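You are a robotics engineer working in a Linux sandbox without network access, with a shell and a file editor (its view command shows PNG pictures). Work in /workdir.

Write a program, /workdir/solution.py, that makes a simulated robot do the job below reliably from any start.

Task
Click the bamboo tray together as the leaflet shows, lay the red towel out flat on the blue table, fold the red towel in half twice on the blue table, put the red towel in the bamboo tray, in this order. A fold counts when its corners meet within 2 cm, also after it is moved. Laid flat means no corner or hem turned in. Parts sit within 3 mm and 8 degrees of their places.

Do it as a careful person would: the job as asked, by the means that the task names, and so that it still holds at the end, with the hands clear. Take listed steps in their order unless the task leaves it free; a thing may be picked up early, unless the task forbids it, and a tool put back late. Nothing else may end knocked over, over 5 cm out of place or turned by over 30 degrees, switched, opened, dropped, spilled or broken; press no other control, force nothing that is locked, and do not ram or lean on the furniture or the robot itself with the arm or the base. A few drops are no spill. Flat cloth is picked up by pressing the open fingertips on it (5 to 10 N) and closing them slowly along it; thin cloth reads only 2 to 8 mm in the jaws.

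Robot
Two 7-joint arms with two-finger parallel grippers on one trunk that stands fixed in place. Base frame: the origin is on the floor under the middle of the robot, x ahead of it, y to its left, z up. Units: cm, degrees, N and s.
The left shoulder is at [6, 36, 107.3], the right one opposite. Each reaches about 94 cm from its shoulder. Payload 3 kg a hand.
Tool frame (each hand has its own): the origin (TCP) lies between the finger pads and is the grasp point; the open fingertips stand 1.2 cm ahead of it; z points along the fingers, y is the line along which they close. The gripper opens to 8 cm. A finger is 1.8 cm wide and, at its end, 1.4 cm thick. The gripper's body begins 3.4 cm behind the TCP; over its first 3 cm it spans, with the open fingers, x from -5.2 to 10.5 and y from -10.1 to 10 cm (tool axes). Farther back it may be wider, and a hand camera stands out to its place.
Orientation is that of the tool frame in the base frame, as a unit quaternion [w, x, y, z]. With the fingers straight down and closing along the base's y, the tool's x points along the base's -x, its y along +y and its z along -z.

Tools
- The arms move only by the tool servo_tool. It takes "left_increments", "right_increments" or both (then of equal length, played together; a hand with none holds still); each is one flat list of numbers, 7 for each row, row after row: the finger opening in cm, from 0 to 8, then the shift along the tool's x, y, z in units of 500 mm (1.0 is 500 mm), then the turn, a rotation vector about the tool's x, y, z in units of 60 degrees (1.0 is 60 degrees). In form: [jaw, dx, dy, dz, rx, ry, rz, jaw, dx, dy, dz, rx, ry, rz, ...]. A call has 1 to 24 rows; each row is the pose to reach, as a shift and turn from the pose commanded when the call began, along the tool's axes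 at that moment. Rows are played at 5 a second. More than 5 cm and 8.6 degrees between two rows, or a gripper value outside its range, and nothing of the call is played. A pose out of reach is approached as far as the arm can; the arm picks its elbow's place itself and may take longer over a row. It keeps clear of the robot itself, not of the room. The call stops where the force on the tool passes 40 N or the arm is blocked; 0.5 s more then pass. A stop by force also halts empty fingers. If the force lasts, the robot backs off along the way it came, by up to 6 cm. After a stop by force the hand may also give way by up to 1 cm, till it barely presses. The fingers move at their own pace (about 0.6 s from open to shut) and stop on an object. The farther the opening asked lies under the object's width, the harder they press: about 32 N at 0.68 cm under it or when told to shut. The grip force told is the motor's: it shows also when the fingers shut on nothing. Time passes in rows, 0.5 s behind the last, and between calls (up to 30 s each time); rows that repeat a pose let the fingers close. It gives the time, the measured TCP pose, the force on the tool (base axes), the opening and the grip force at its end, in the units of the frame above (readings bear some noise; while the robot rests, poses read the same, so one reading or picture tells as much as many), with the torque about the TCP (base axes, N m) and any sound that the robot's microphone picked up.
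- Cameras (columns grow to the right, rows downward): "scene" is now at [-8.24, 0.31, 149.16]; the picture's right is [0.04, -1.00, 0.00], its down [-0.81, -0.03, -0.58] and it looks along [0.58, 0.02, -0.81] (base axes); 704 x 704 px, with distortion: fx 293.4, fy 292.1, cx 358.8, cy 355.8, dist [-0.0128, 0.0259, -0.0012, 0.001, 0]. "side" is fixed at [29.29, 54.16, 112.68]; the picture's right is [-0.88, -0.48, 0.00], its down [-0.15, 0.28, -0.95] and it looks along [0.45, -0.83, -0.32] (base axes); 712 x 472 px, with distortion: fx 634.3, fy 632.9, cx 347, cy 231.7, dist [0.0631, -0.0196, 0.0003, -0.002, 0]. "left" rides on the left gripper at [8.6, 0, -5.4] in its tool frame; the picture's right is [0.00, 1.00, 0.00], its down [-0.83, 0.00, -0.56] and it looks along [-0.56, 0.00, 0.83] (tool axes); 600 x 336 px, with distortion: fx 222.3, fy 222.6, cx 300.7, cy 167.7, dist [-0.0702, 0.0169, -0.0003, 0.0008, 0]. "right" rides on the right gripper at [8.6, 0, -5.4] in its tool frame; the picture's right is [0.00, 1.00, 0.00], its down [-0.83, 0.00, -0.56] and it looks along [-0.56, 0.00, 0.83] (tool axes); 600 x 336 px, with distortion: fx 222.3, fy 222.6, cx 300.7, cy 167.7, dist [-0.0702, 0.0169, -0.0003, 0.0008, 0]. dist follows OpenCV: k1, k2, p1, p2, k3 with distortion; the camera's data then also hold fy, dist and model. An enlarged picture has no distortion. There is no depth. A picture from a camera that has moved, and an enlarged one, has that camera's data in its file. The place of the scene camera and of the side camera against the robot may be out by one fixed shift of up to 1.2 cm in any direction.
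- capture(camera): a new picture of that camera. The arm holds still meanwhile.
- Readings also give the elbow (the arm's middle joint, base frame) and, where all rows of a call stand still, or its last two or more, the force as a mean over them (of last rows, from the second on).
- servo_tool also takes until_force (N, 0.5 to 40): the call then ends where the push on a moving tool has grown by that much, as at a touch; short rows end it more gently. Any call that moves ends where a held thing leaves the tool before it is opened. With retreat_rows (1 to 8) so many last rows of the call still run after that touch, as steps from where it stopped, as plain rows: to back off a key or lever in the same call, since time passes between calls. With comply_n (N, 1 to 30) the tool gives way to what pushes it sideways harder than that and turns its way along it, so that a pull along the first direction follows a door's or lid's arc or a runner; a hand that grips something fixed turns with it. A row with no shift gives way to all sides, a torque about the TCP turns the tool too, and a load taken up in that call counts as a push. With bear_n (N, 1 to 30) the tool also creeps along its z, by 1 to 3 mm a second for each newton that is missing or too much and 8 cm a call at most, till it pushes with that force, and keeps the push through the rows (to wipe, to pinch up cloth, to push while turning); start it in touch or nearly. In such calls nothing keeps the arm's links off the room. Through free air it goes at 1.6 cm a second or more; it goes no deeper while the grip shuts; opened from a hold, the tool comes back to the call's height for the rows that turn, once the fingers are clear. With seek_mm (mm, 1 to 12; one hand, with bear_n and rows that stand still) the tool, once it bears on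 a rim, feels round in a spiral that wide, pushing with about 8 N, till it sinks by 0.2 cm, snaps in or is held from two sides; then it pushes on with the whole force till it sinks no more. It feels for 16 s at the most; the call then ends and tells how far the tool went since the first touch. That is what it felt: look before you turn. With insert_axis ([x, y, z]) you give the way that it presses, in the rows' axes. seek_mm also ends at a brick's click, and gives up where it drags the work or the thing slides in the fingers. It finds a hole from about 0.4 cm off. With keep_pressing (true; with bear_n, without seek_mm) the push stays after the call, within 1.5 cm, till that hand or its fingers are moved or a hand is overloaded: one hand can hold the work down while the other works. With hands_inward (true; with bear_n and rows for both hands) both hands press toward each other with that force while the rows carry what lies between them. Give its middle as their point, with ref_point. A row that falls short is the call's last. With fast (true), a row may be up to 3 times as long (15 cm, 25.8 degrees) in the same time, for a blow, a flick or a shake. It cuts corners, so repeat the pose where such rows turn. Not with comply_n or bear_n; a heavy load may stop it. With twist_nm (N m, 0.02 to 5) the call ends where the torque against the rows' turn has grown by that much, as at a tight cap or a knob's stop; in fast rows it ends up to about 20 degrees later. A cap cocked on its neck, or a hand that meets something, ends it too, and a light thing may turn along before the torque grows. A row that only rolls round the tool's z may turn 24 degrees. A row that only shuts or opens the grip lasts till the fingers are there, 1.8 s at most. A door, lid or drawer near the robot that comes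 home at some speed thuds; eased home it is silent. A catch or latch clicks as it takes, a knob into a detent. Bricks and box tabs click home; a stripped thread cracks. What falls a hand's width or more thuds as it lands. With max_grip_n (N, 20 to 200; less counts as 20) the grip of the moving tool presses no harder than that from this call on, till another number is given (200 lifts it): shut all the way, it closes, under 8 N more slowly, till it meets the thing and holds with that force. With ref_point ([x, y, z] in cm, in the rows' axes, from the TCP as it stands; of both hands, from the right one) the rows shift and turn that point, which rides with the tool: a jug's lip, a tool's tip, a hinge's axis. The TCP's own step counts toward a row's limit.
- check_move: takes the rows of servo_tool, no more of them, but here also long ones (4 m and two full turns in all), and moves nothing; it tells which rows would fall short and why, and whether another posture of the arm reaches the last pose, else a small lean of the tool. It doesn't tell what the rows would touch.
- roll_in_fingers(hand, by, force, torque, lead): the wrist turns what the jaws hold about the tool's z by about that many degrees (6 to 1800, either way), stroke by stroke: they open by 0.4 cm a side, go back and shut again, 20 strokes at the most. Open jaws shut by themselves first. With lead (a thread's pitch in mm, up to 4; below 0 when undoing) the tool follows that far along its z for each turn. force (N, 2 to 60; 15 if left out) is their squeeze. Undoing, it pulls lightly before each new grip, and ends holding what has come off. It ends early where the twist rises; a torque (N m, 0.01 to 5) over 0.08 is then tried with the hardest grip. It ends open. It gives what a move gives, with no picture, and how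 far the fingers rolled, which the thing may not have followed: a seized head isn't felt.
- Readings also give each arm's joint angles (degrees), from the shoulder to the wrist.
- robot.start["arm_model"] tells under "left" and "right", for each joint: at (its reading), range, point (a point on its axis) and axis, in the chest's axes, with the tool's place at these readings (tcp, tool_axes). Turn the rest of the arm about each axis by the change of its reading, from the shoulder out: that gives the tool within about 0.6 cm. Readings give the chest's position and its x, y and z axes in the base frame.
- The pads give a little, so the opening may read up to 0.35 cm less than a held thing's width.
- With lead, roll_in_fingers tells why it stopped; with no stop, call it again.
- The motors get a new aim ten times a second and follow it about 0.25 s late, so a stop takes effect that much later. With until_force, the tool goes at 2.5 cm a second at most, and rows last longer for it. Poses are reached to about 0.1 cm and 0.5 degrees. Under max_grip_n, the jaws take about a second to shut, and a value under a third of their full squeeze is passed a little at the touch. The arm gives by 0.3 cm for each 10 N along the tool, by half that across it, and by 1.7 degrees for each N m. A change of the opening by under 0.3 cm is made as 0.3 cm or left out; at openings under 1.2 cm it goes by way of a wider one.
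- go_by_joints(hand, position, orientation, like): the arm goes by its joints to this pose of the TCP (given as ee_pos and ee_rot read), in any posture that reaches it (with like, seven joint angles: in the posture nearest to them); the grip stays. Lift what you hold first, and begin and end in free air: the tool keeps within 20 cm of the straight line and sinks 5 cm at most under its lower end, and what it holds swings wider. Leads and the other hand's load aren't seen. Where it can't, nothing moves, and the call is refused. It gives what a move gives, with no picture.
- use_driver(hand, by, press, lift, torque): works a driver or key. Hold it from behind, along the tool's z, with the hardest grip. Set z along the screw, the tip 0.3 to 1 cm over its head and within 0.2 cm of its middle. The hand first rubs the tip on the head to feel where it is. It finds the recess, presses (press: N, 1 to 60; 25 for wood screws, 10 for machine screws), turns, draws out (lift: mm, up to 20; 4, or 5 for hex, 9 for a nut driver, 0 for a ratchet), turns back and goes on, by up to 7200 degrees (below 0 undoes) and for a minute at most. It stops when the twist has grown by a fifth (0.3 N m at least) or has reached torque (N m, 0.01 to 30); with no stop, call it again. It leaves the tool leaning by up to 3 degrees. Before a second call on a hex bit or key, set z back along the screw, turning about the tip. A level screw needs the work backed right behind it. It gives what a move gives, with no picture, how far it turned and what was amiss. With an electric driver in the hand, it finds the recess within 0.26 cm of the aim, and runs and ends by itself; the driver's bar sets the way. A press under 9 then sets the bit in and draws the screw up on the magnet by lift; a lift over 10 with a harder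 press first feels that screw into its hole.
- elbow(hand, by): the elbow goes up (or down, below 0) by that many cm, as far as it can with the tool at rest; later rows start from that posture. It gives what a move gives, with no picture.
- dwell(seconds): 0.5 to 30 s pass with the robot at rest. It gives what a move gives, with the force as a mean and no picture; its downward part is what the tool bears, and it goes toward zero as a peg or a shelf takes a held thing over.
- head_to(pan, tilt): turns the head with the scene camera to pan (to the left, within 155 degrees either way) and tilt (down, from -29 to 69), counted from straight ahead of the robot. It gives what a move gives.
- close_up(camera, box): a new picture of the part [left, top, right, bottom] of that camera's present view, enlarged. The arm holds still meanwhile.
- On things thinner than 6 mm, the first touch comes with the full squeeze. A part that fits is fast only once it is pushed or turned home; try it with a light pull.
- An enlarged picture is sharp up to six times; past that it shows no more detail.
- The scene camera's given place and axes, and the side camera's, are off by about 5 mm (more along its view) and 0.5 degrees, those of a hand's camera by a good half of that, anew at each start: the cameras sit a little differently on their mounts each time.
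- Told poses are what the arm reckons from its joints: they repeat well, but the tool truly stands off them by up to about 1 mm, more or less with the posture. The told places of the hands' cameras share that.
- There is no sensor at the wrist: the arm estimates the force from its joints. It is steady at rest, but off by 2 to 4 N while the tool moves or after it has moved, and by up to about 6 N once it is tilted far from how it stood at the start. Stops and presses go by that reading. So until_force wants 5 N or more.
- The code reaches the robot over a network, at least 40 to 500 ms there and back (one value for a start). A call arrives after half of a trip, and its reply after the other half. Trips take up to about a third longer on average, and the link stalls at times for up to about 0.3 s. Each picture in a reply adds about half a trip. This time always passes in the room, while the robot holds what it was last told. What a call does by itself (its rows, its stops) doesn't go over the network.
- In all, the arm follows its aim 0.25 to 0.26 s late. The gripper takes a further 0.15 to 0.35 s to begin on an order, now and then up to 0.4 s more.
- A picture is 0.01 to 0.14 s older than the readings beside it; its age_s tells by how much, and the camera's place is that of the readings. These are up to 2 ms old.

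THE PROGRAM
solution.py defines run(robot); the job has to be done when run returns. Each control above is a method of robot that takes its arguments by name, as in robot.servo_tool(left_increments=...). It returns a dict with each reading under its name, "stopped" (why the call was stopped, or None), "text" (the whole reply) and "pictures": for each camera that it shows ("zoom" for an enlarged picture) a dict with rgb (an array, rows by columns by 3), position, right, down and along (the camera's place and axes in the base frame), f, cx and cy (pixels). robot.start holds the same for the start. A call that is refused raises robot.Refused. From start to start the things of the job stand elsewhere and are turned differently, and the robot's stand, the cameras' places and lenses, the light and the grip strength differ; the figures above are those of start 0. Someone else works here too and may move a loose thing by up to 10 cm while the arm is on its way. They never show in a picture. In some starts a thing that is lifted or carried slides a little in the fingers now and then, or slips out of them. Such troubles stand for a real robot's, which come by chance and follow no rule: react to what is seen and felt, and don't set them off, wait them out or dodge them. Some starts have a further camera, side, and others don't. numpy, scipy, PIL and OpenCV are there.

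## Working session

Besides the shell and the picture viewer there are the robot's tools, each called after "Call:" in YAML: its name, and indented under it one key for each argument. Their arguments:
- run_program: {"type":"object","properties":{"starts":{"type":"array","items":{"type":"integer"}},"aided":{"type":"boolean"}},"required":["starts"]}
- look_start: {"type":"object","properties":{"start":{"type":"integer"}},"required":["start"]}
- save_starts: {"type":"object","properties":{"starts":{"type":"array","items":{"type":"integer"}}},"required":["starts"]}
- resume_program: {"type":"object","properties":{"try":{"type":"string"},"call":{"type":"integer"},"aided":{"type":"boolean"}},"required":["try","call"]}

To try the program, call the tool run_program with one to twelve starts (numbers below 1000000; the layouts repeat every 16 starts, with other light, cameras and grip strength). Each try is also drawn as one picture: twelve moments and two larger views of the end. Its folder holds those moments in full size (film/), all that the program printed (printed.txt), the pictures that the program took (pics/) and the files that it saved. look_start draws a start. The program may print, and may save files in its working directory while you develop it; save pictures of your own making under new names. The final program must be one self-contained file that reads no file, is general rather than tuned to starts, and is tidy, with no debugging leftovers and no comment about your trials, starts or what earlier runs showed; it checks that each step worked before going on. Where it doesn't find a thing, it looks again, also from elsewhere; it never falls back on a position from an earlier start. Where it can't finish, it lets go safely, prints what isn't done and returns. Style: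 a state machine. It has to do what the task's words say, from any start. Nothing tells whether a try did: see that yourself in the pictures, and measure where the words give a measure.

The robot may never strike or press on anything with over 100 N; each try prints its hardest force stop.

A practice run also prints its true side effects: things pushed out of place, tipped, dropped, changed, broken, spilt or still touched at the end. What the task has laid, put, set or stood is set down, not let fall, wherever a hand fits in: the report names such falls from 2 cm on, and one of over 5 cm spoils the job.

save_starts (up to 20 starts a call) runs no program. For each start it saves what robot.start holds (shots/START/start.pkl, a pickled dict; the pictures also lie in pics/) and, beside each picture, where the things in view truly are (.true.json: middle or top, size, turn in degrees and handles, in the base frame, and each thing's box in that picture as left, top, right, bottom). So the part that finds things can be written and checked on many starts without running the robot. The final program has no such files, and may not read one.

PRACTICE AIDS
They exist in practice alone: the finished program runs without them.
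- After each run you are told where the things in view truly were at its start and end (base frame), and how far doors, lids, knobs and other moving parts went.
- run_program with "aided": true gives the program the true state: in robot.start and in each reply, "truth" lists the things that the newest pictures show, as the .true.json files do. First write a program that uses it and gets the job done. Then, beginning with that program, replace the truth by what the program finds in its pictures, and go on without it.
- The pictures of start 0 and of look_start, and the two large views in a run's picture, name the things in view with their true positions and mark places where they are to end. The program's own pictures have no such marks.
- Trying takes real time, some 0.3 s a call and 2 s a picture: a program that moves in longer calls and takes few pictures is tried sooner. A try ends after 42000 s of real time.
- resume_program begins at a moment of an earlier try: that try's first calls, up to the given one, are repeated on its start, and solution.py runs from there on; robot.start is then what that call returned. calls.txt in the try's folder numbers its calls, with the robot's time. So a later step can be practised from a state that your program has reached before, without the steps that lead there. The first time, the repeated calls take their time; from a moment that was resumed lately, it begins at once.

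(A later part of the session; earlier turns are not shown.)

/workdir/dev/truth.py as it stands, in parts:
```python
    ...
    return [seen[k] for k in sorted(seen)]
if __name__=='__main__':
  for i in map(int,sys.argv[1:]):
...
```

View /workdir/dev/m0.png

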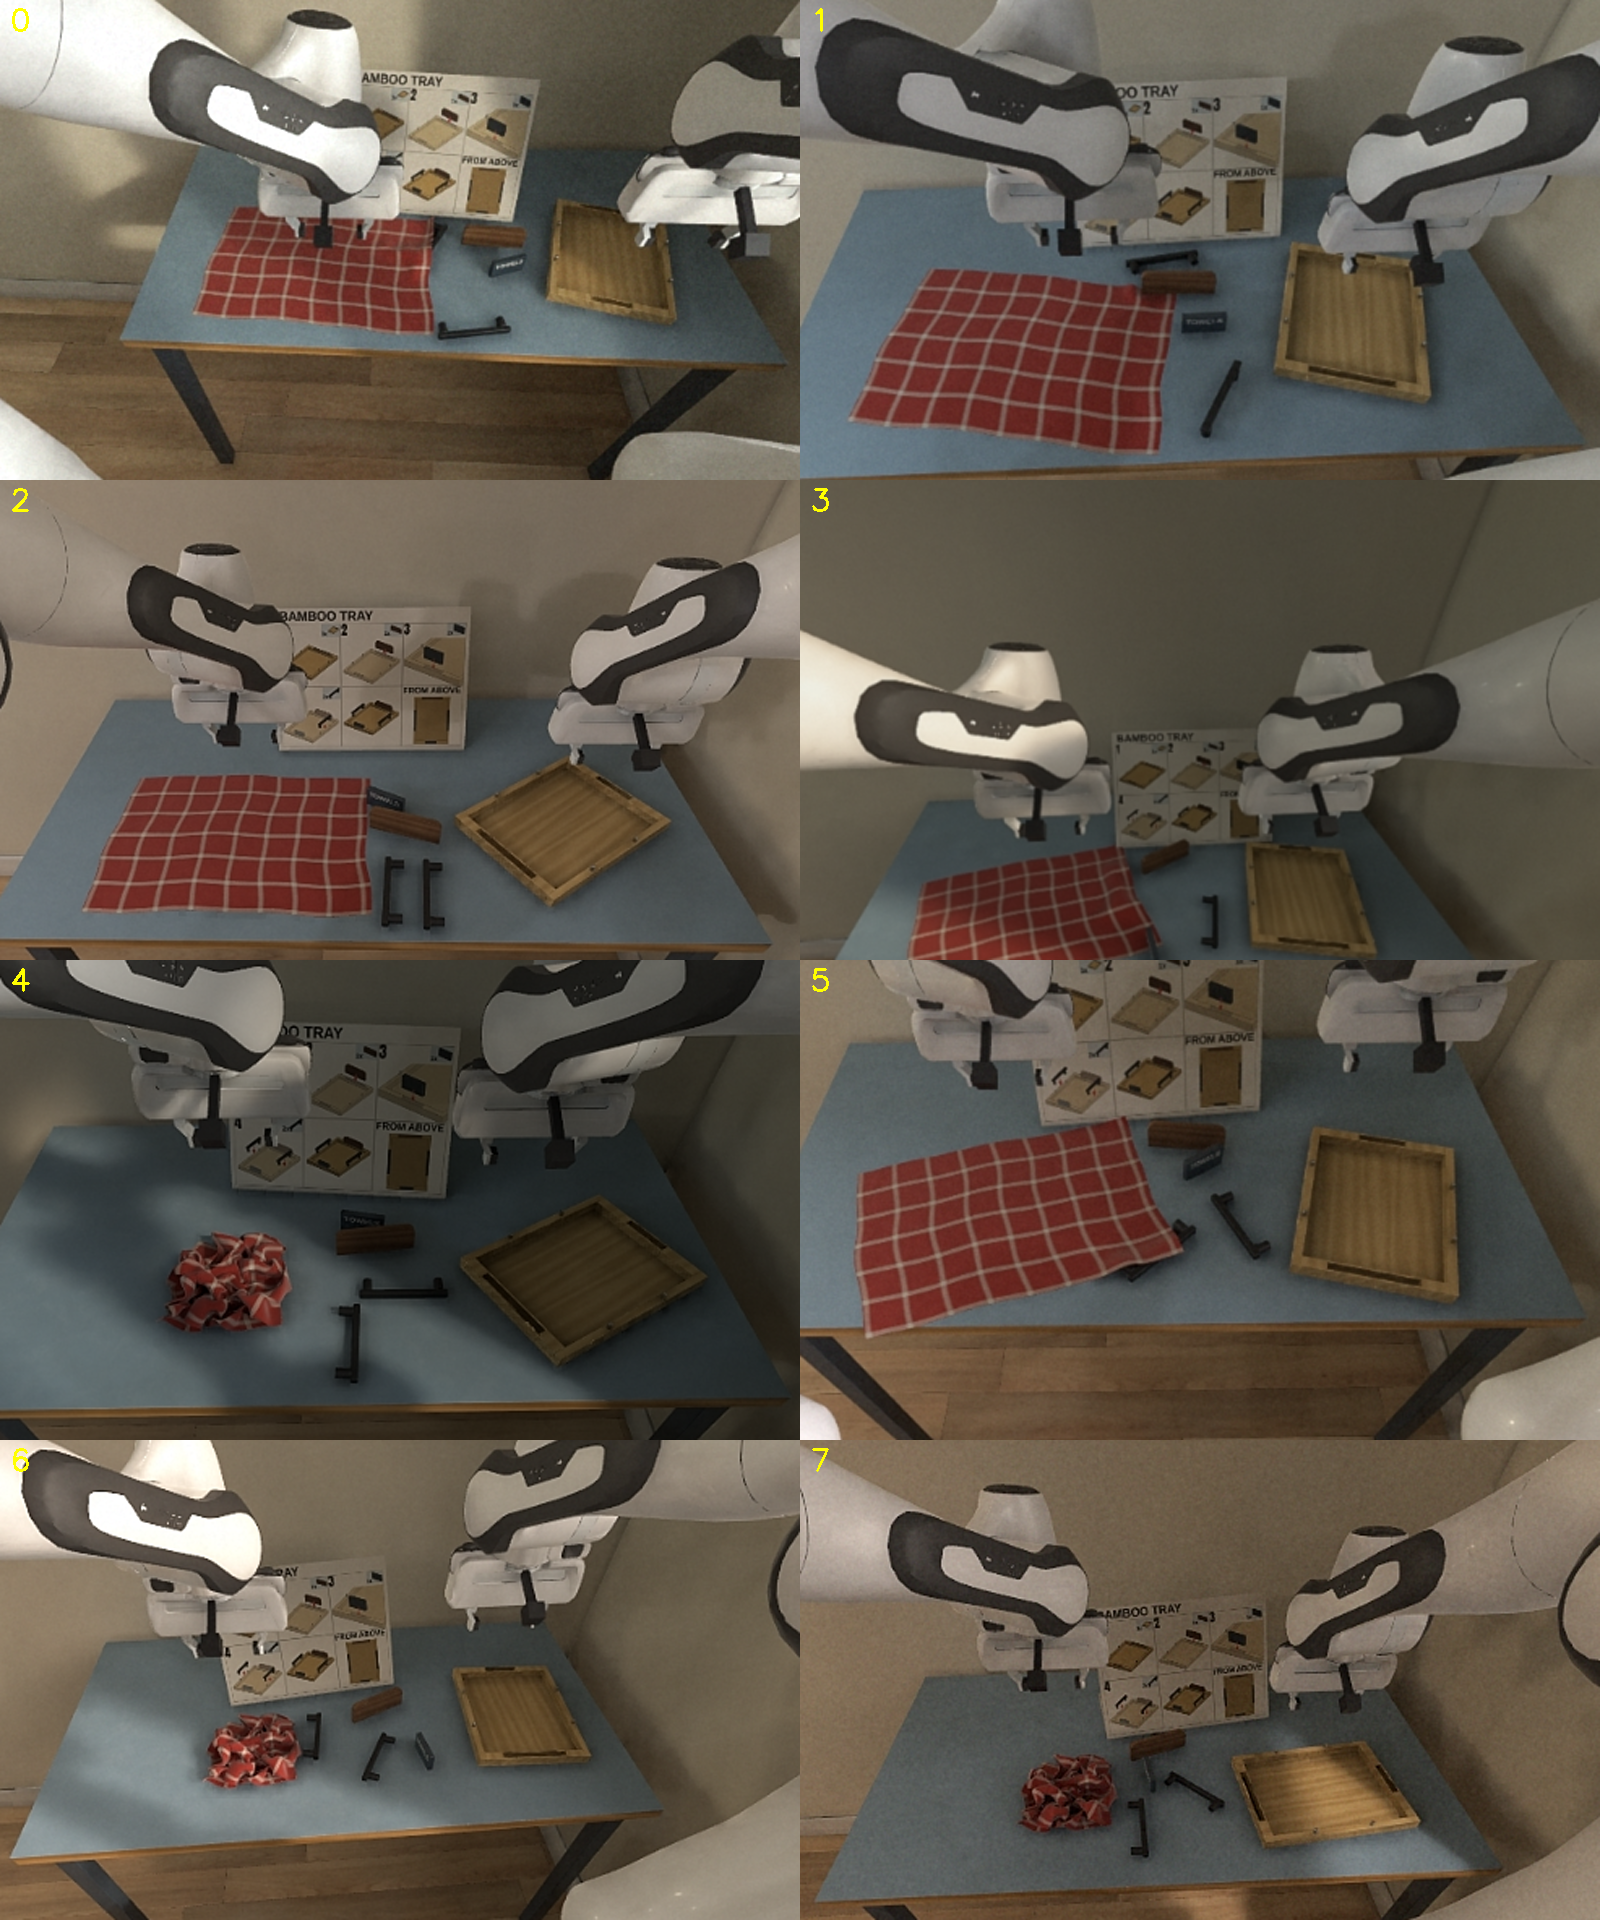

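View /workdir/dev/m1.png

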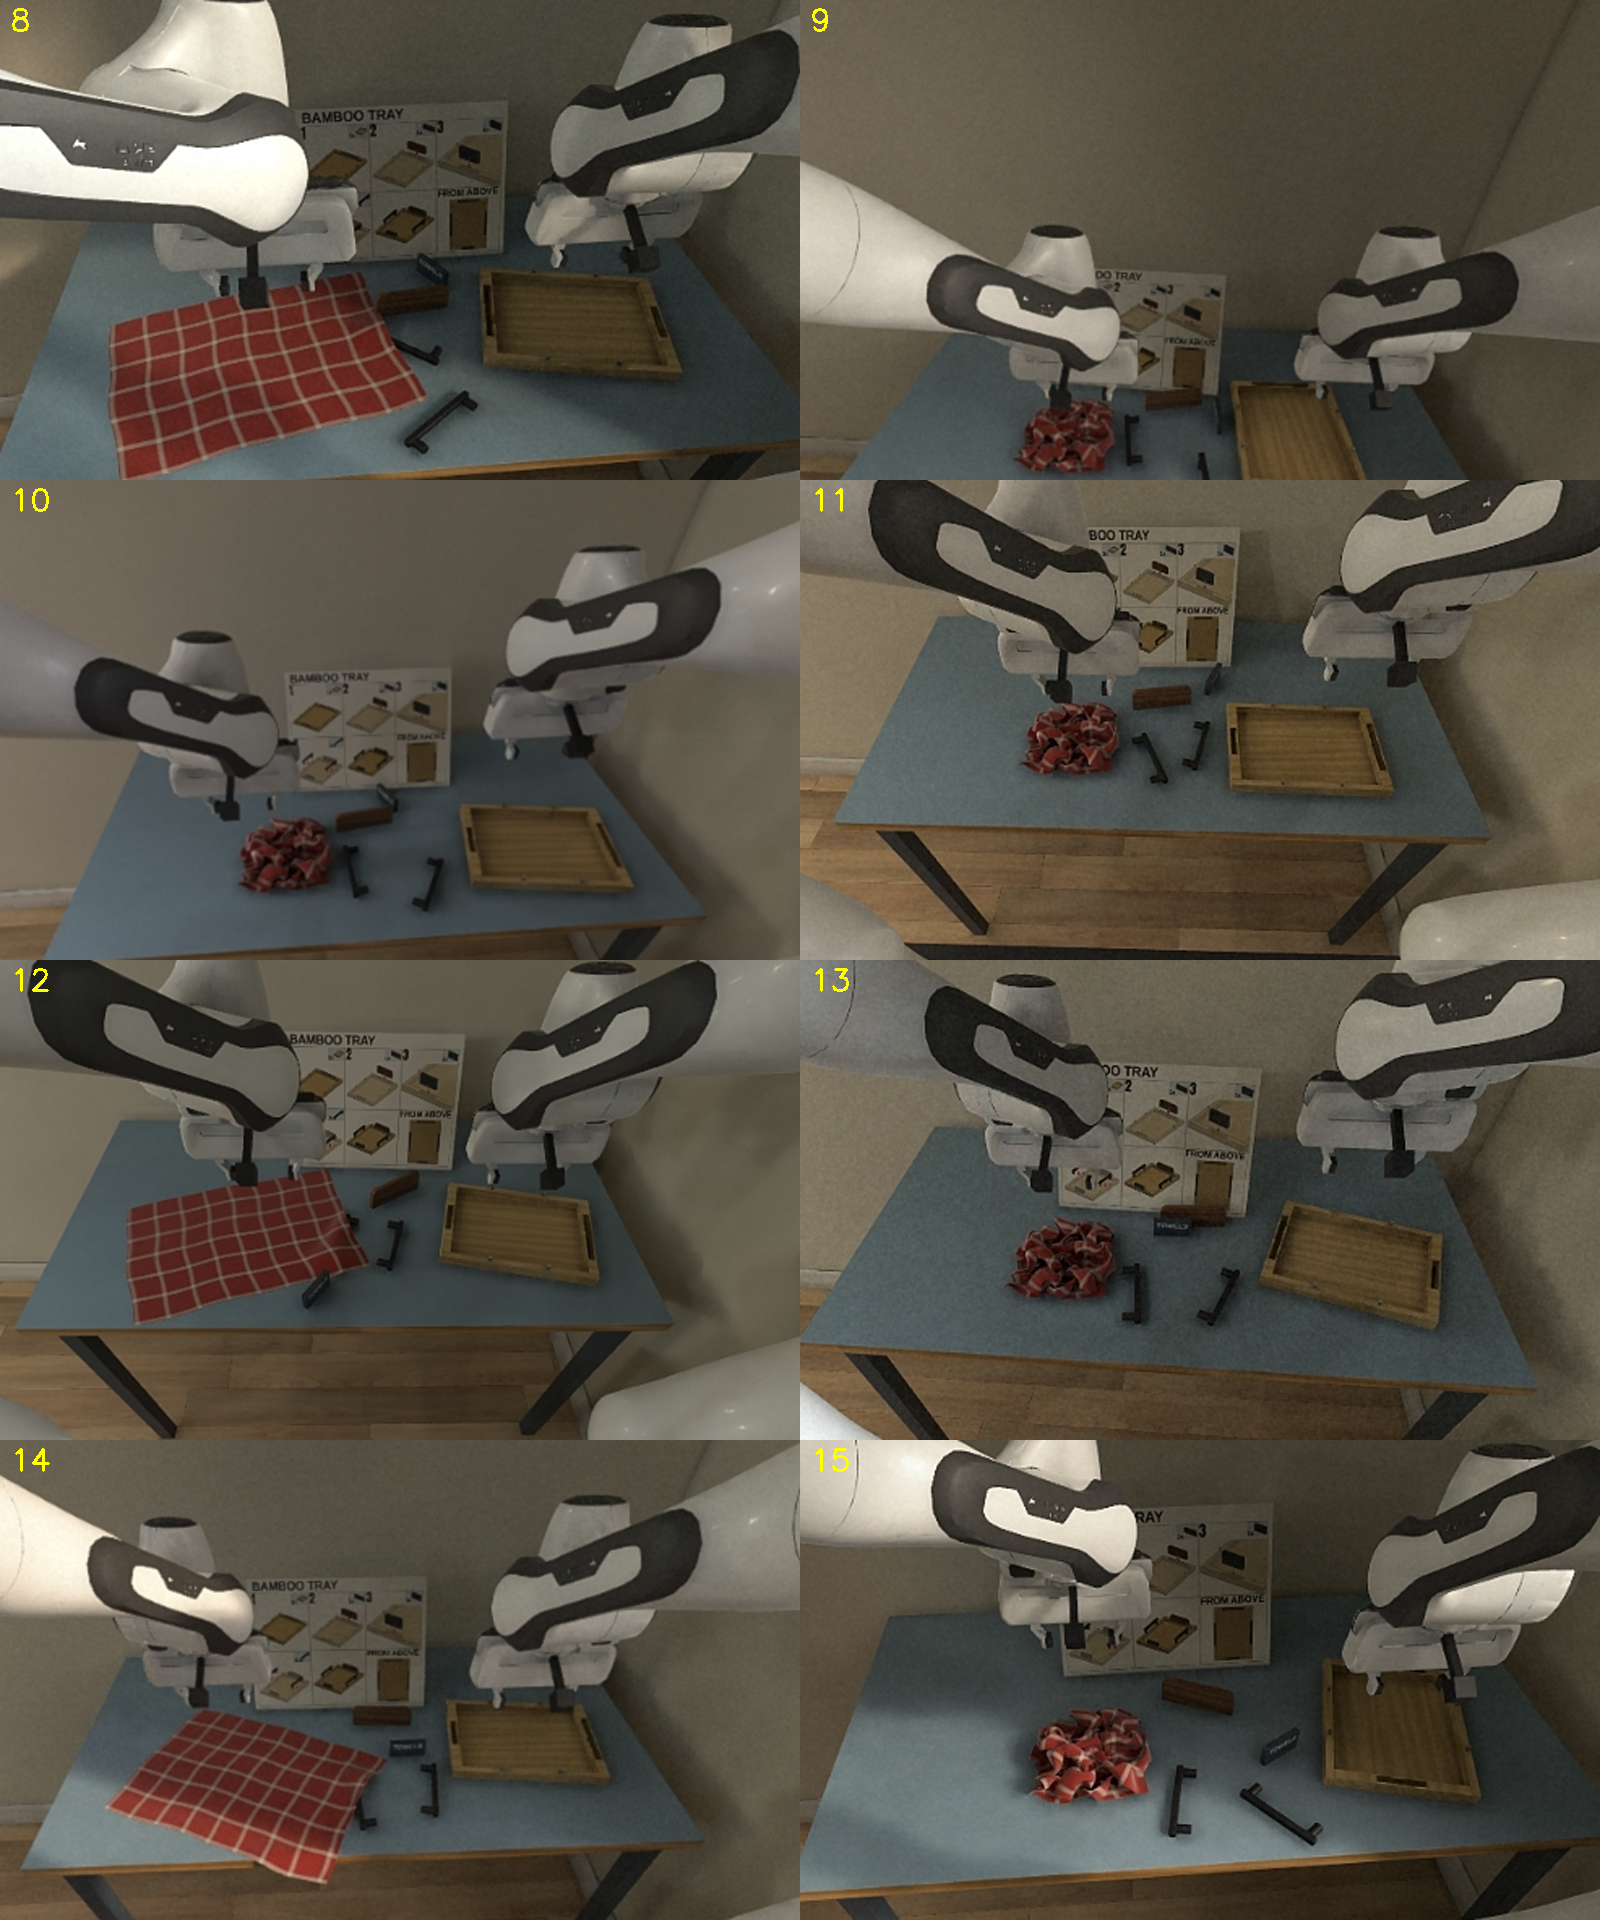

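```bash
cd /workdir; cat > dev/base0.py <<'E'
import numpy as np, cv2, time, pickle
from scipy.spatial.transform import Rotation as Rot
def qmat(q): return Rot.from_quat([q[1],q[2],q[3],q[0]]).as_matrix()
def matq(R):
    x,y,z,w=Rot.from_matrix(R).as_quat(); return [w,x,y,z]
DOWN=np.diag([-1.,1,-1])
def rz(a): return Rot.from_euler('z',a,degrees=True).as_matrix()
def ry(a): return Rot.from_euler('y',a,degrees=True).as_matrix()
def rx(a): return Rot.from_euler('x',a,degrees=True).as_matrix()
class Bot:
    def __init__(s,robot):
        s.r=robot; s.last=robot.start; s.jaw={h:(8.0 if robot.start[h+'_gripper_width']>7.8 else robot.start[h+'_gripper_width']) for h in('left','right')}
    def pose(s,h): return np.array(s.last[h+'_ee_pos'],float),qmat(s.last[h+'_ee_rot'])
    def go(s,goals,step=4.5,turn=8.0,jaw=None,**kw):
        start={h:s.pose(h) for h in goals}
        if jaw: s.jaw.update(jaw)
        n=1
        for h,(p,R) in goals.items():
            p0,R0=start[h]
            n=max(n,int(np.ceil(np.linalg.norm(np.array(p)-p0)/step)),int(np.ceil(np.degrees(Rot.from_matrix(R0.T@R).magnitude())/turn)))
        for k0 in range(0,n,24):
            args={}
            for h,(p,R) in goals.items():
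                p0,R0=start[h]; pc,Rc=s.pose(h); rv=Rot.from_matrix(R0.T@R).as_rotvec(); rows=[]
                for k in range(k0,min(n,k0+24)):
                    u=(k+1)/n
                    pk=p0+(np.array(p)-p0)*u; Rk=R0@Rot.from_rotvec(rv*u).as_matrix()
                    rows+=[s.jaw[h]]+list(Rc.T@(pk-pc)/50)+list(np.degrees(Rot.from_matrix(Rc.T@Rk).as_rotvec())/60)
                args[h+'_increments']=[float(v) for v in rows]
            t=time.time()
            s.last=s.r.servo_tool(**args,**kw)
            if s.last['stopped']: print('stopped',s.last['stopped']); break
        return s.last
E
cat dev/base0.py > solution.py; cat >> solution.py <<'E'
def run(robot):
    b=Bot(robot)
    t=time.time()
    r=b.go({'left':([35,50,110],DOWN),'right':([35,-50,110],DOWN)})
    print(r['text'],list(r['pictures']),r.keys(),time.time()-t)
    r=robot.head_to(pan=0,tilt=42); print(r['text'],list(r['pictures']),time.time()-t)
    r=robot.capture(camera='scene'); print(r['text'],list(r['pictures']),time.time()-t)
    r=robot.close_up(camera='scene',box=[290,230,430,370]); print(r['text'],{k:v for k,v in r['pictures']['zoom'].items() if k!='rgb'},r['pictures']['zoom']['rgb'].shape,time.time()-t)
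    r=b.go({'right':([70,-2,100],ry(-35)@DOWN)})
    print(r['text'],list(r['pictures']),time.time()-t)
    r=robot.capture(camera='right')
    for box in([180,20,300,140],[300,20,420,140],[180,120,300,240],[300,120,420,240],[150,20,450,260]):
        r=robot.close_up(camera='right',box=box); print(r['text'],r['pictures']['zoom']['rgb'].shape,time.time()-t)
    r=b.go({'right':([66,-37,105],ry(30)@DOWN)})
    print(r['text'],list(r['pictures']),time.time()-t)
    r=robot.capture(camera='right')
    r=robot.close_up(camera='right',box=[150,0,450,336])
    r=b.go({'right':([52,-8,90],ry(15)@DOWN)})
    r=robot.capture(camera='right')
    r=robot.close_up(camera='right',box=[150,0,450,336])
E
```

```text
(no output)
```

Call:
run_program:
  starts: [2]
  aided: true

```text
start 2: the program ran to its end; ended at 23 s after 17 calls; force stops 0; side effects: none; picture: runs/002_start2/film.png
truly, at the start (base frame, cm): bamboo tray middle [66.9, -37.5, 75.7], turned 35.0 degrees; back board middle [64.8, -7.1, 76.6], turned -109.0 degrees; name block middle [71.9, -3.6, 76.2], turned -118.0 degrees; black side rail middle [50.4, -4.5, 74.8], turned 86.0 degrees; black side rail middle [49.9, -11.4, 74.8], turned 86.0 degrees; red towel middle [63.8, 24.8, 74.1], its own corners [[45.8, -0.7, 74.1], [81.2, -0.6, 74.1], [81.4, 49.2, 74.1], [45.9, 49.3, 74.1]], 100% lying open; blue table top [76.5, 0.0, 74.0], turned -90.0 degrees; bamboo tray top [66.9, -37.5, 74.6], turned 35.0 degrees; leaflet middle [100.6, -0.8, 87.3], turned -90.0 degrees
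truly, at the end (base frame, cm): bamboo tray middle [66.9, -37.5, 75.7], turned 35.0 degrees; back board middle [64.8, -7.1, 76.6], turned -109.0 degrees; name block middle [71.9, -3.6, 76.2], turned -118.0 degrees; black side rail middle [50.4, -4.5, 74.8], turned 86.0 degrees; black side rail middle [49.9, -11.4, 74.8], turned 86.0 degrees; red towel middle [63.8, 24.8, 74.1], its own corners [[45.8, -0.7, 74.1], [81.2, -0.6, 74.1], [81.4, 49.2, 74.1], [45.9, 49.3, 74.1]], 100% lying open; blue table top [76.5, 0.0, 74.0], turned -90.0 degrees; bamboo tray top [66.9, -37.5, 74.6], turned 35.0 degrees
0.0, 1.0]]
head pan, tilt: [0.0, 42.1] [] 7.725866794586182
taken ['scene'] 9.79573106765747
5.00 times; it has an f, cx and cy of its own {'position': array([-6.8900e+00, -1.0000e-02,  1.5108e+02]), 'right': array([-7.e-04, -1.e+00,  0.e+00]), 'down': array([-6.699e-01,  5.000e-04, -7.425e-01]), 'along': array([ 7.425e-01, -5.000e-04, -6.699e-01]), 'f': 1671.1, 'cx': 346.2, 'cy': 632.2, 'age_s': 0.042} (704, 704, 3) 12.197364568710327
t: 10.1
left_ee_pos: [35.11, 50.0, 109.99]
left_ee_rot: [0.001, -0.001, 1.0, 0.0]
left_wrist_force: [-0.5, 1.3, 0.7]
left_torque: [-0.27, -0.04, -0.19]
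left_gripper_width: 8.0
left_finger_force: 0.1
left_joint angles: [-8.3, -44.3, -14.9, 152.6, -10.9, 70.9, -15.4]
left_elbow: [-10.5, 35.7, 135.51]
right_ee_pos: [70.15, -2.1, 100.03]
right_ee_rot: [0.299, 0.002, 0.954, 0.001]
right_wrist_force: [0.6, -0.4, -1.6]
right_torque: [0.05, -0.13, 0.12]
right_gripper_width: 8.0
right_finger_force: 0.0
right_joint angles: [12.1, 25.8, 18.1, 103.7, -51.9, 28.9, 68.2]
right_elbow: [25.81, -29.08, 132.32]
right joints allow a turn about the tool's z of: [120.0, -280.0]
chest position: [-0.02, -0.01, 107.3]
chest axes: [[1.0, 0.0001, 0.0002], [-0.0001, 1.0, 0.0001], [-0.0002, -0.0001, 1.0]]
head pan, tilt: [0.0, 42.1] [] 18.49670100212097
2.62 times; it has an f, cx and cy of its own (332, 600, 3) 22.1005802154541
2.62 times; it has an f, cx and cy of its own (332, 600, 3) 24.145772218704224
2.70 times; it has an f, cx and cy of its own (332, 600, 3) 25.887475728988647
2.70 times; it has an f, cx and cy of its own (332, 600, 3) 27.91997194290161
1.32 times; it has an f, cx and cy of its own (332, 600, 3) 29.660502910614014
t: 17.5
left_ee_pos: [35.14, 50.04, 110.0]
left_ee_rot: [0.001, -0.001, 1.0, 0.0]
left_wrist_force: [-0.5, 0.0, 1.2]
left_torque: [0.0, -0.08, 0.01]
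left_gripper_width: 8.0
left_finger_force: 0.0
left_joint angles: [-8.3, -44.2, -14.9, 152.5, -10.9, 71.0, -15.5]
left_elbow: [-10.5, 35.7, 135.51]
right_ee_pos: [65.92, -36.91, 105.1]
right_ee_rot: [-0.257, 0.002, 0.966, -0.003]
right_wrist_force: [1.3, -1.6, -2.8]
right_torque: [0.17, 0.11, -0.04]
right_gripper_width: 8.0
right_finger_force: 0.1
right_joint angles: [-18.7, 33.3, 25.2, 74.7, -10.9, 104.6, 6.6]
right_elbow: [29.51, -40.19, 129.6]
right joints allow a turn about the tool's z of: [120.0, -240.0]
chest position: [0.01, -0.01, 107.3]
chest axes: [[1.0, 0.0, -0.0001], [0.0, 1.0, 0.0001], [0.0001, -0.0001, 1.0]]
head pan, tilt: [0.0, 42.1] [] 36.103753089904785
```

```bash
cd /workdir; ls -R runs/002_start2; cat runs/002_start2/calls.txt | cut -c1-200; head -50 runs/002_start2/printed.txt
```

```text
runs/002_start2:
calls.txt
film
film.png
pics
printed.txt
solution.py

runs/002_start2/film:
00_0s.png
01_0s.png
02_5s.png
03_5s.png
04_11s.png
05_11s.png
06_18s.png
07_18s.png
08_23s.png
09_23s.png
10_23s.png
11_23s.png

runs/002_start2/pics:
000_left.json
000_left.png
000_right.json
000_right.png
000_scene.json
000_scene.png
000_side.json
000_side.png
003_scene.json
003_scene.png
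004_zoom.json
004_zoom.png
006_right.json
006_right.png
008_zoom.json
008_zoom.png
009_zoom.json
009_zoom.png
010_zoom.json
010_zoom.png
011_zoom.json
011_zoom.png
012_zoom.json
012_zoom.png
015_right.json
015_right.png
016_zoom.json
016_zoom.png
018_right.json
018_right.png
019_zoom.json
019_zoom.png
1 3.5 s servo_tool
2 5.0 s head_to
3 5.5 s capture
4 6.1 s close_up
5 10.1 s servo_tool
6 10.6 s capture
7 11.2 s close_up
8 11.9 s close_up
9 12.6 s close_up
10 13.2 s close_up
11 13.8 s close_up
12 17.5 s servo_tool
13 17.9 s capture
14 18.6 s close_up
15 21.6 s servo_tool
16 22.0 s capture
17 22.7 s close_up
t: 3.5
left_ee_pos: [35.12, 49.99, 109.98]
left_ee_rot: [0.001, -0.001, 1.0, 0.0]
left_wrist_force: [-1.2, 0.3, 1.1]
left_torque: [-0.18, -0.19, 0.21]
left_gripper_width: 8.0
left_finger_force: 0.0
left_joint angles: [-8.3, -44.2, -14.8, 152.6, -10.9, 71.0, -15.4]
left_elbow: [-10.5, 35.7, 135.51]
right_ee_pos: [35.02, -49.96, 109.96]
right_ee_rot: [0.0, -0.001, 1.0, 0.0]
right_wrist_force: [0.2, 0.5, -0.4]
right_torque: [0.11, -0.07, 0.06]
right_gripper_width: 8.0
right_finger_force: 0.1
right_joint angles: [-12.2, -43.9, -11.6, 152.8, -8.5, 70.6, -17.8]
right_elbow: [-10.09, -34.2, 135.7]
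left joints allow a turn about the tool's z of: [240.0, -200.0]
right joints allow a turn about the tool's z of: [200.0, -240.0]
chest position: [-0.01, -0.0, 107.3]
chest axes: [[1.0, 0.0, 0.0001], [0.0, 1.0, 0.0], [-0.0001, 0.0, 1.0]]
head pan, tilt: [0.9, 46.1] [] dict_keys(['stopped', 'text', 't', 'left_ee_pos', 'left_ee_rot', 'left_wrist_force', 'left_torque', 'left_gripper_width', 'left_finger_force', 'left_joint angles', 'left_elbow', 'right_ee_pos', 'right_ee_rot', 'right_wrist_force', 'right_torque', 'right_gripper_width', 'right_finger_force', 'right_joint angles', 'right_elbow', "left joints allow a turn about the tool's z of", "right joints allow a turn about the tool's z of", 'chest position', 'chest axes', 'head pan, tilt', 'truth', 'pictures']) 5.541878700256348
t: 5.0
left_ee_pos: [35.15, 49.99, 109.97]
left_ee_rot: [0.001, -0.001, 1.0, 0.0]
left_wrist_force: [-1.2, 0.2, 1.0]
left_torque: [-0.18, -0.2, 0.2]
left_gripper_width: 8.0
left_finger_force: 0.0
left_joint angles: [-8.3, -44.2, -14.9, 152.6, -10.9, 70.9, -15.4]
left_elbow: [-10.5, 35.7, 135.51]
right_ee_pos: [35.03, -49.96, 109.97]
right_ee_rot: [0.0, -0.001, 1.0, 0.0]
right_wrist_force: [0.3, 0.3, -0.4]
right_torque: [0.12, -0.05, 0.06]
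right_gripper_width: 8.0
right_finger_force: 0.1
right_joint angles: [-12.2, -43.9, -11.6, 152.8, -8.5, 70.6, -17.8]
right_elbow: [-10.09, -34.2, 135.7]
chest position: [-0.0, -0.0, 107.3]
chest axes: [[1.0, 0.0, 0.0], [0.0, 1.0, 0.0], [0.0, 0.0, 1.0]]
head pan, tilt: [0.0, 42.1] [] 7.725866794586182
taken ['scene'] 9.79573106765747
5.00 times; it has an f, cx and cy of its own {'position': array([-6.8900e+00, -1.0000e-02,  1.5108e+02]), 'right': array([-7.e-04, -1.e+00,  0.e+00]), 'down': array([-6.699e-01,  5.000e-04, -7.425e-01]), 'along': array([ 7.425e-01, -5.000e-04, -6.699e-01]), 'f': 1671.1, 'cx': 346.2, 'cy': 632.2, 'age_s': 0.042} (704, 704, 3) 12.197364568710327
t: 10.1
left_ee_pos: [35.11, 50.0, 109.99]
left_ee_rot: [0.001, -0.001, 1.0, 0.0]
left_wrist_force: [-0.5, 1.3, 0.7]
left_torque: [-0.27, -0.04, -0.19]
left_gripper_width: 8.0
```

View /workdir/runs/002_start2/film.png

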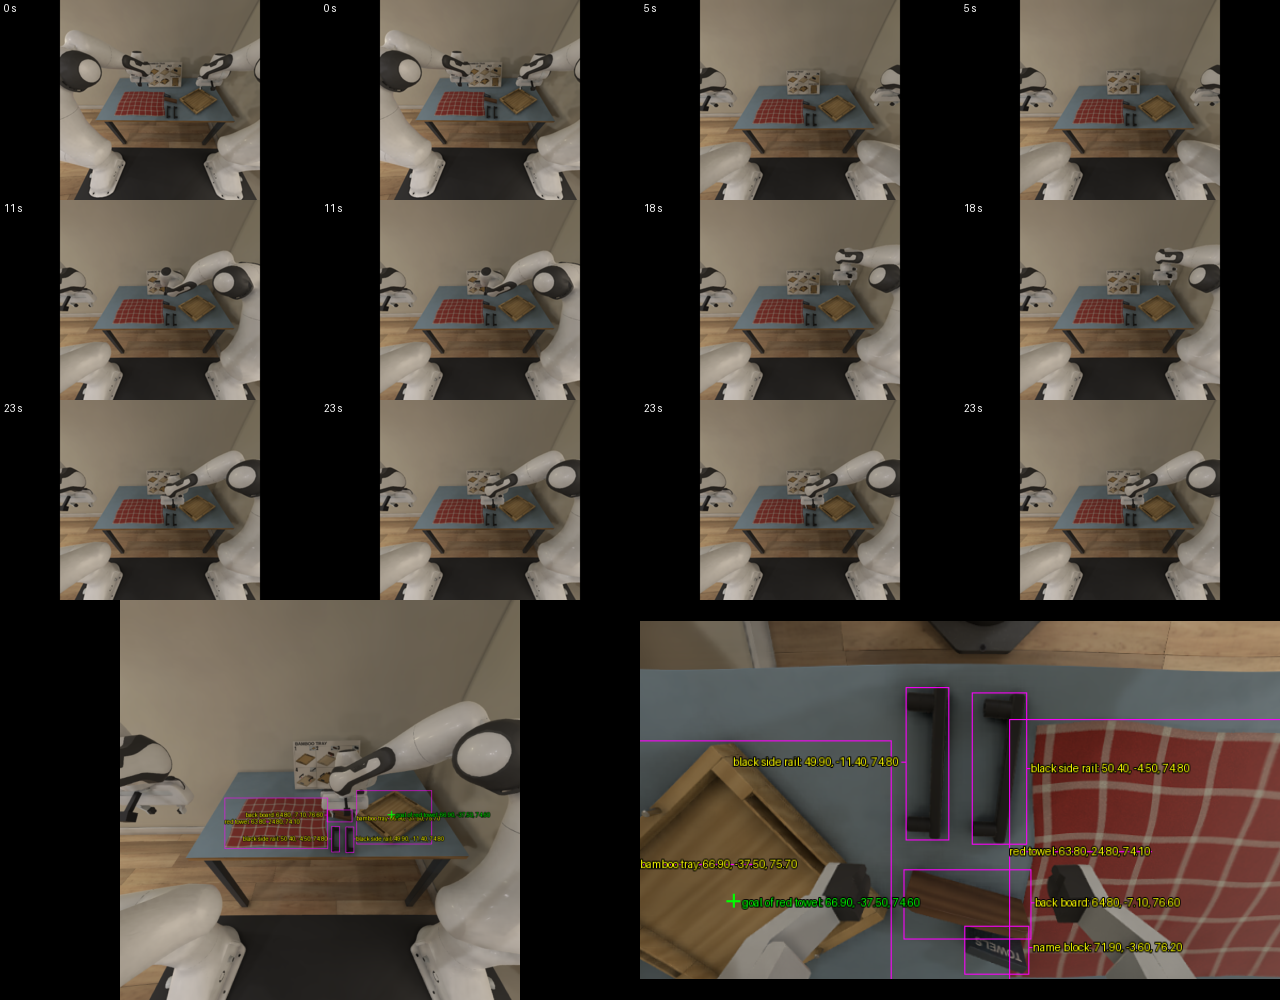

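```bash
cd /workdir; cat > dev/mont.py <<'E'
import sys,cv2,numpy as np
def mont(files,out,cols=2,w=None,rot=False):
    ims=[]
    for f in files:
        im=cv2.imread(f) if isinstance(f,str) else f
        if rot: im=im[::-1,::-1].copy()
        if w: im=cv2.resize(im,(w,int(im.shape[0]*w/im.shape[1])),interpolation=cv2.INTER_AREA if w<im.shape[1] else cv2.INTER_CUBIC)
        if isinstance(f,str): cv2.putText(im,f.split('/')[-1][:-4],(4,14),0,.45,(0,255,255),1)
        ims.append(im)
    W=max(i.shape[1] for i in ims); rows=[]
    for k in range(0,len(ims),cols):
        r=ims[k:k+cols]; H=max(i.shape[0] for i in r)
        row=np.zeros((H,W*cols,3),np.uint8)
        for j,i in enumerate(r): row[:i.shape[0],j*W:j*W+i.shape[1]]=i
        rows.append(row)
    cv2.imwrite(out,np.vstack(rows))
if __name__=='__main__':
    a=sys.argv[1:]; cols=2;w=None;rot=False
    while a[0][0]=='-':
        if a[0]=='-c': cols=int(a[1]);a=a[2:]
        elif a[0]=='-w': w=int(a[1]);a=a[2:]
        elif a[0]=='-r': rot=True;a=a[1:]
    mont(a,'/workdir/dev/m.png',cols,w,rot)
E
cd runs/002_start2/pics; python3 /workdir/dev/mont.py -r 006_right.png 012_zoom.png 008_zoom.png 009_zoom.png 010_zoom.png 011_zoom.png 015_right.png 016_zoom.png 018_right.png 019_zoom.png
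```

```text
(no output)
```

View /workdir/dev/m.png

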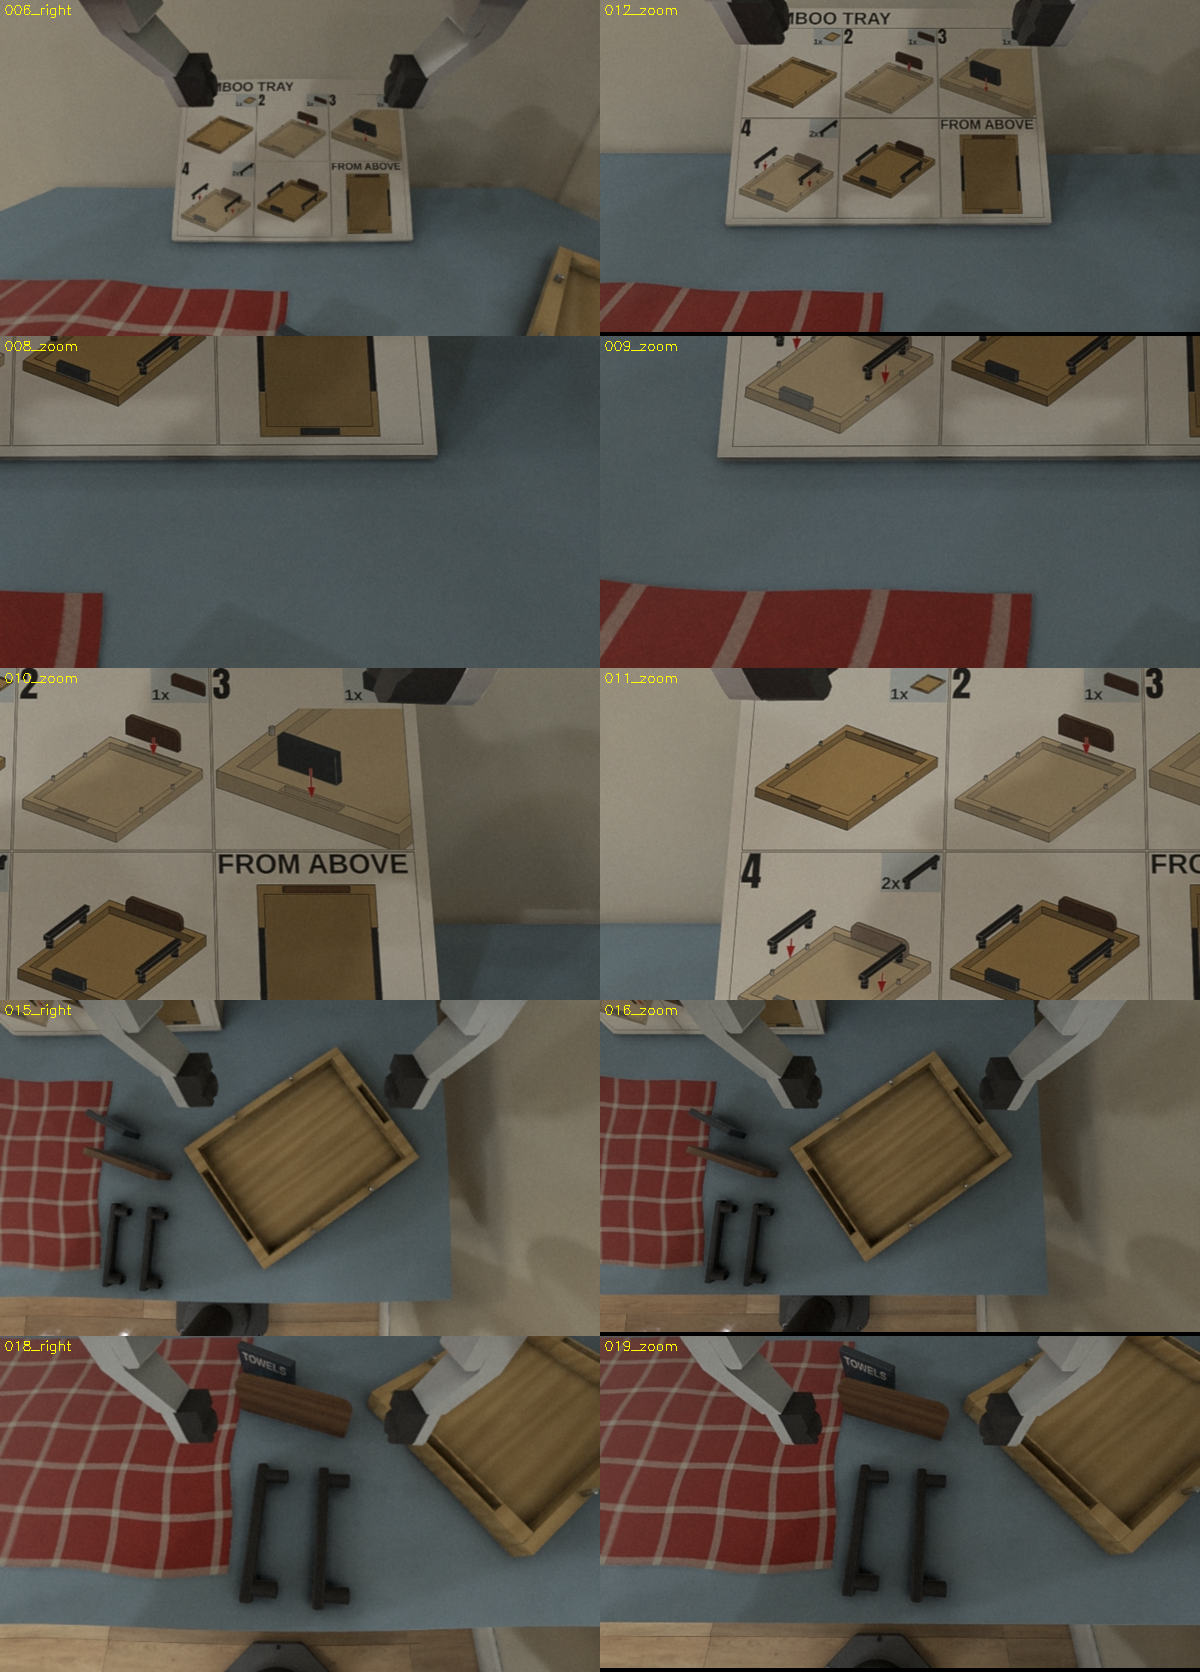

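View /workdir/runs/002_start2/pics/004_zoom.png

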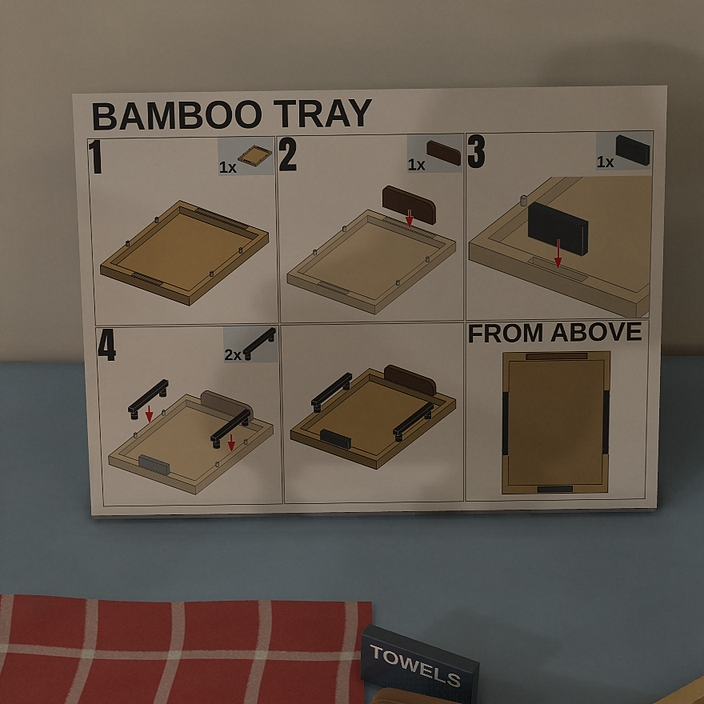

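```bash
cd /workdir; cat >> dev/base0.py <<'E'
    def rows(s,plan,**kw):
        """plan: hand -> list of (jaw,p,R) absolute"""
        args={}
        for h,seq in plan.items():
            pc,Rc=s.pose(h); rows=[]
            for j,p,R in seq:
                rows+=[j]+list(Rc.T@(np.array(p)-pc)/50)+list(np.degrees(Rot.from_matrix(Rc.T@R).as_rotvec())/60)
            args[h+'_increments']=[float(v) for v in rows]; s.jaw[h]=seq[-1][0]
        s.last=s.r.servo_tool(**args,**kw)
        return s.last
    def say(s,h,tag=''):
        r=s.last
        print(tag,'t',r['t'],h,r[h+'_ee_pos'],'F',r[h+'_wrist_force'],'w',r[h+'_gripper_width'],r[h+'_finger_force'],'stop',r['stopped'],[l for l in r['text'].split('\n') if not l.startswith(('left_','right_','t:','chest','head','left j','right j','truth'))],'real',round(time.time()-T0,1))
    def zoom(s,cam,c,half,tag=''):
        c=np.array(c,float)
        if cam in('left','right'):
            p,R=s.pose(cam); pos=p+R@[8.6,0,-5.4]; A=np.array([R@[0,1,0],R@[-.83,0,-.56],R@[-.56,0,.83]]); pic=s.r.start['pictures'].get(cam,{'f':222.3,'cx':300.7,'cy':167.7}); W,H=600,336
        else:
            pic=s.cams[cam]; pos=pic['position'];A=np.array([pic['right'],pic['down'],pic['along']]); H,W=pic['rgb'].shape[:2]
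        q=A@(c-pos); u=pic['cx']+pic['f']*q[0]/q[2]; v=pic['cy']+pic['f']*q[1]/q[2]; r=pic['f']*half/q[2]
        box=[int(max(0,u-r)),int(max(0,v-r*H/W)),int(min(W,u+r)),int(min(H,v+r*H/W))]
        r=s.r.close_up(camera=cam,box=box)
        for t in r.get('truth',[]):
            if t['name']=='red towel': print(tag,'towel',t['own_corners'],t['top_z'],t['lies_open'])
        return r['pictures']['zoom']
    def begin(s,tilt=42):
        s.go({'left':([35,50,110],DOWN),'right':([35,-50,110],DOWN)})
        s.r.head_to(pan=0,tilt=tilt)
        s.cams={'scene':s.r.capture(camera='scene')['pictures']['scene'],'side':s.r.start['pictures'].get('side')}
T0=time.time()
E
cat dev/base0.py > solution.py; cat >> solution.py <<'E'
def pinch(b,h,xy,yaw,w,force,n=8):
    R=rz(yaw)@DOWN
    b.go({h:([*xy,80],R)},jaw={h:w})
    b.go({h:([*xy,75.6],R)}); b.say(h,'above')
    p=b.pose(h)[0]
    b.rows({h:[(w,p,R)]*5},bear_n=force); b.say(h,'pressed')
    p,R1=b.pose(h)
    b.rows({h:[(w*(1-k/n),p,R1) for k in range(1,n+1)]+[(0,p,R1)]*3},bear_n=force); b.say(h,'closed')
    b.zoom(h,[*xy,75],8)
    b.go({h:([*xy,82],R)},step=1.5); b.say(h,'lifted')
    b.zoom(h,[*xy,79],10)
    b.zoom('scene',[*xy,78],12)
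    b.go({h:([*xy,76],R)},step=1.5)
    b.go({h:([*xy,76],R)},jaw={h:w})
    b.go({h:([*xy,90],R)})
    b.zoom(h,[*xy,75],12)
def run(robot):
    b=Bot(robot); b.begin()
    pinch(b,'left',[48.5,46.5],0,3,7)
    pinch(b,'left',[78,46.5],45,4,7)
    pinch(b,'left',[47,30],90,4,7)
    pinch(b,'left',[63,49],0,5,7)
E
```

```text
(no output)
```

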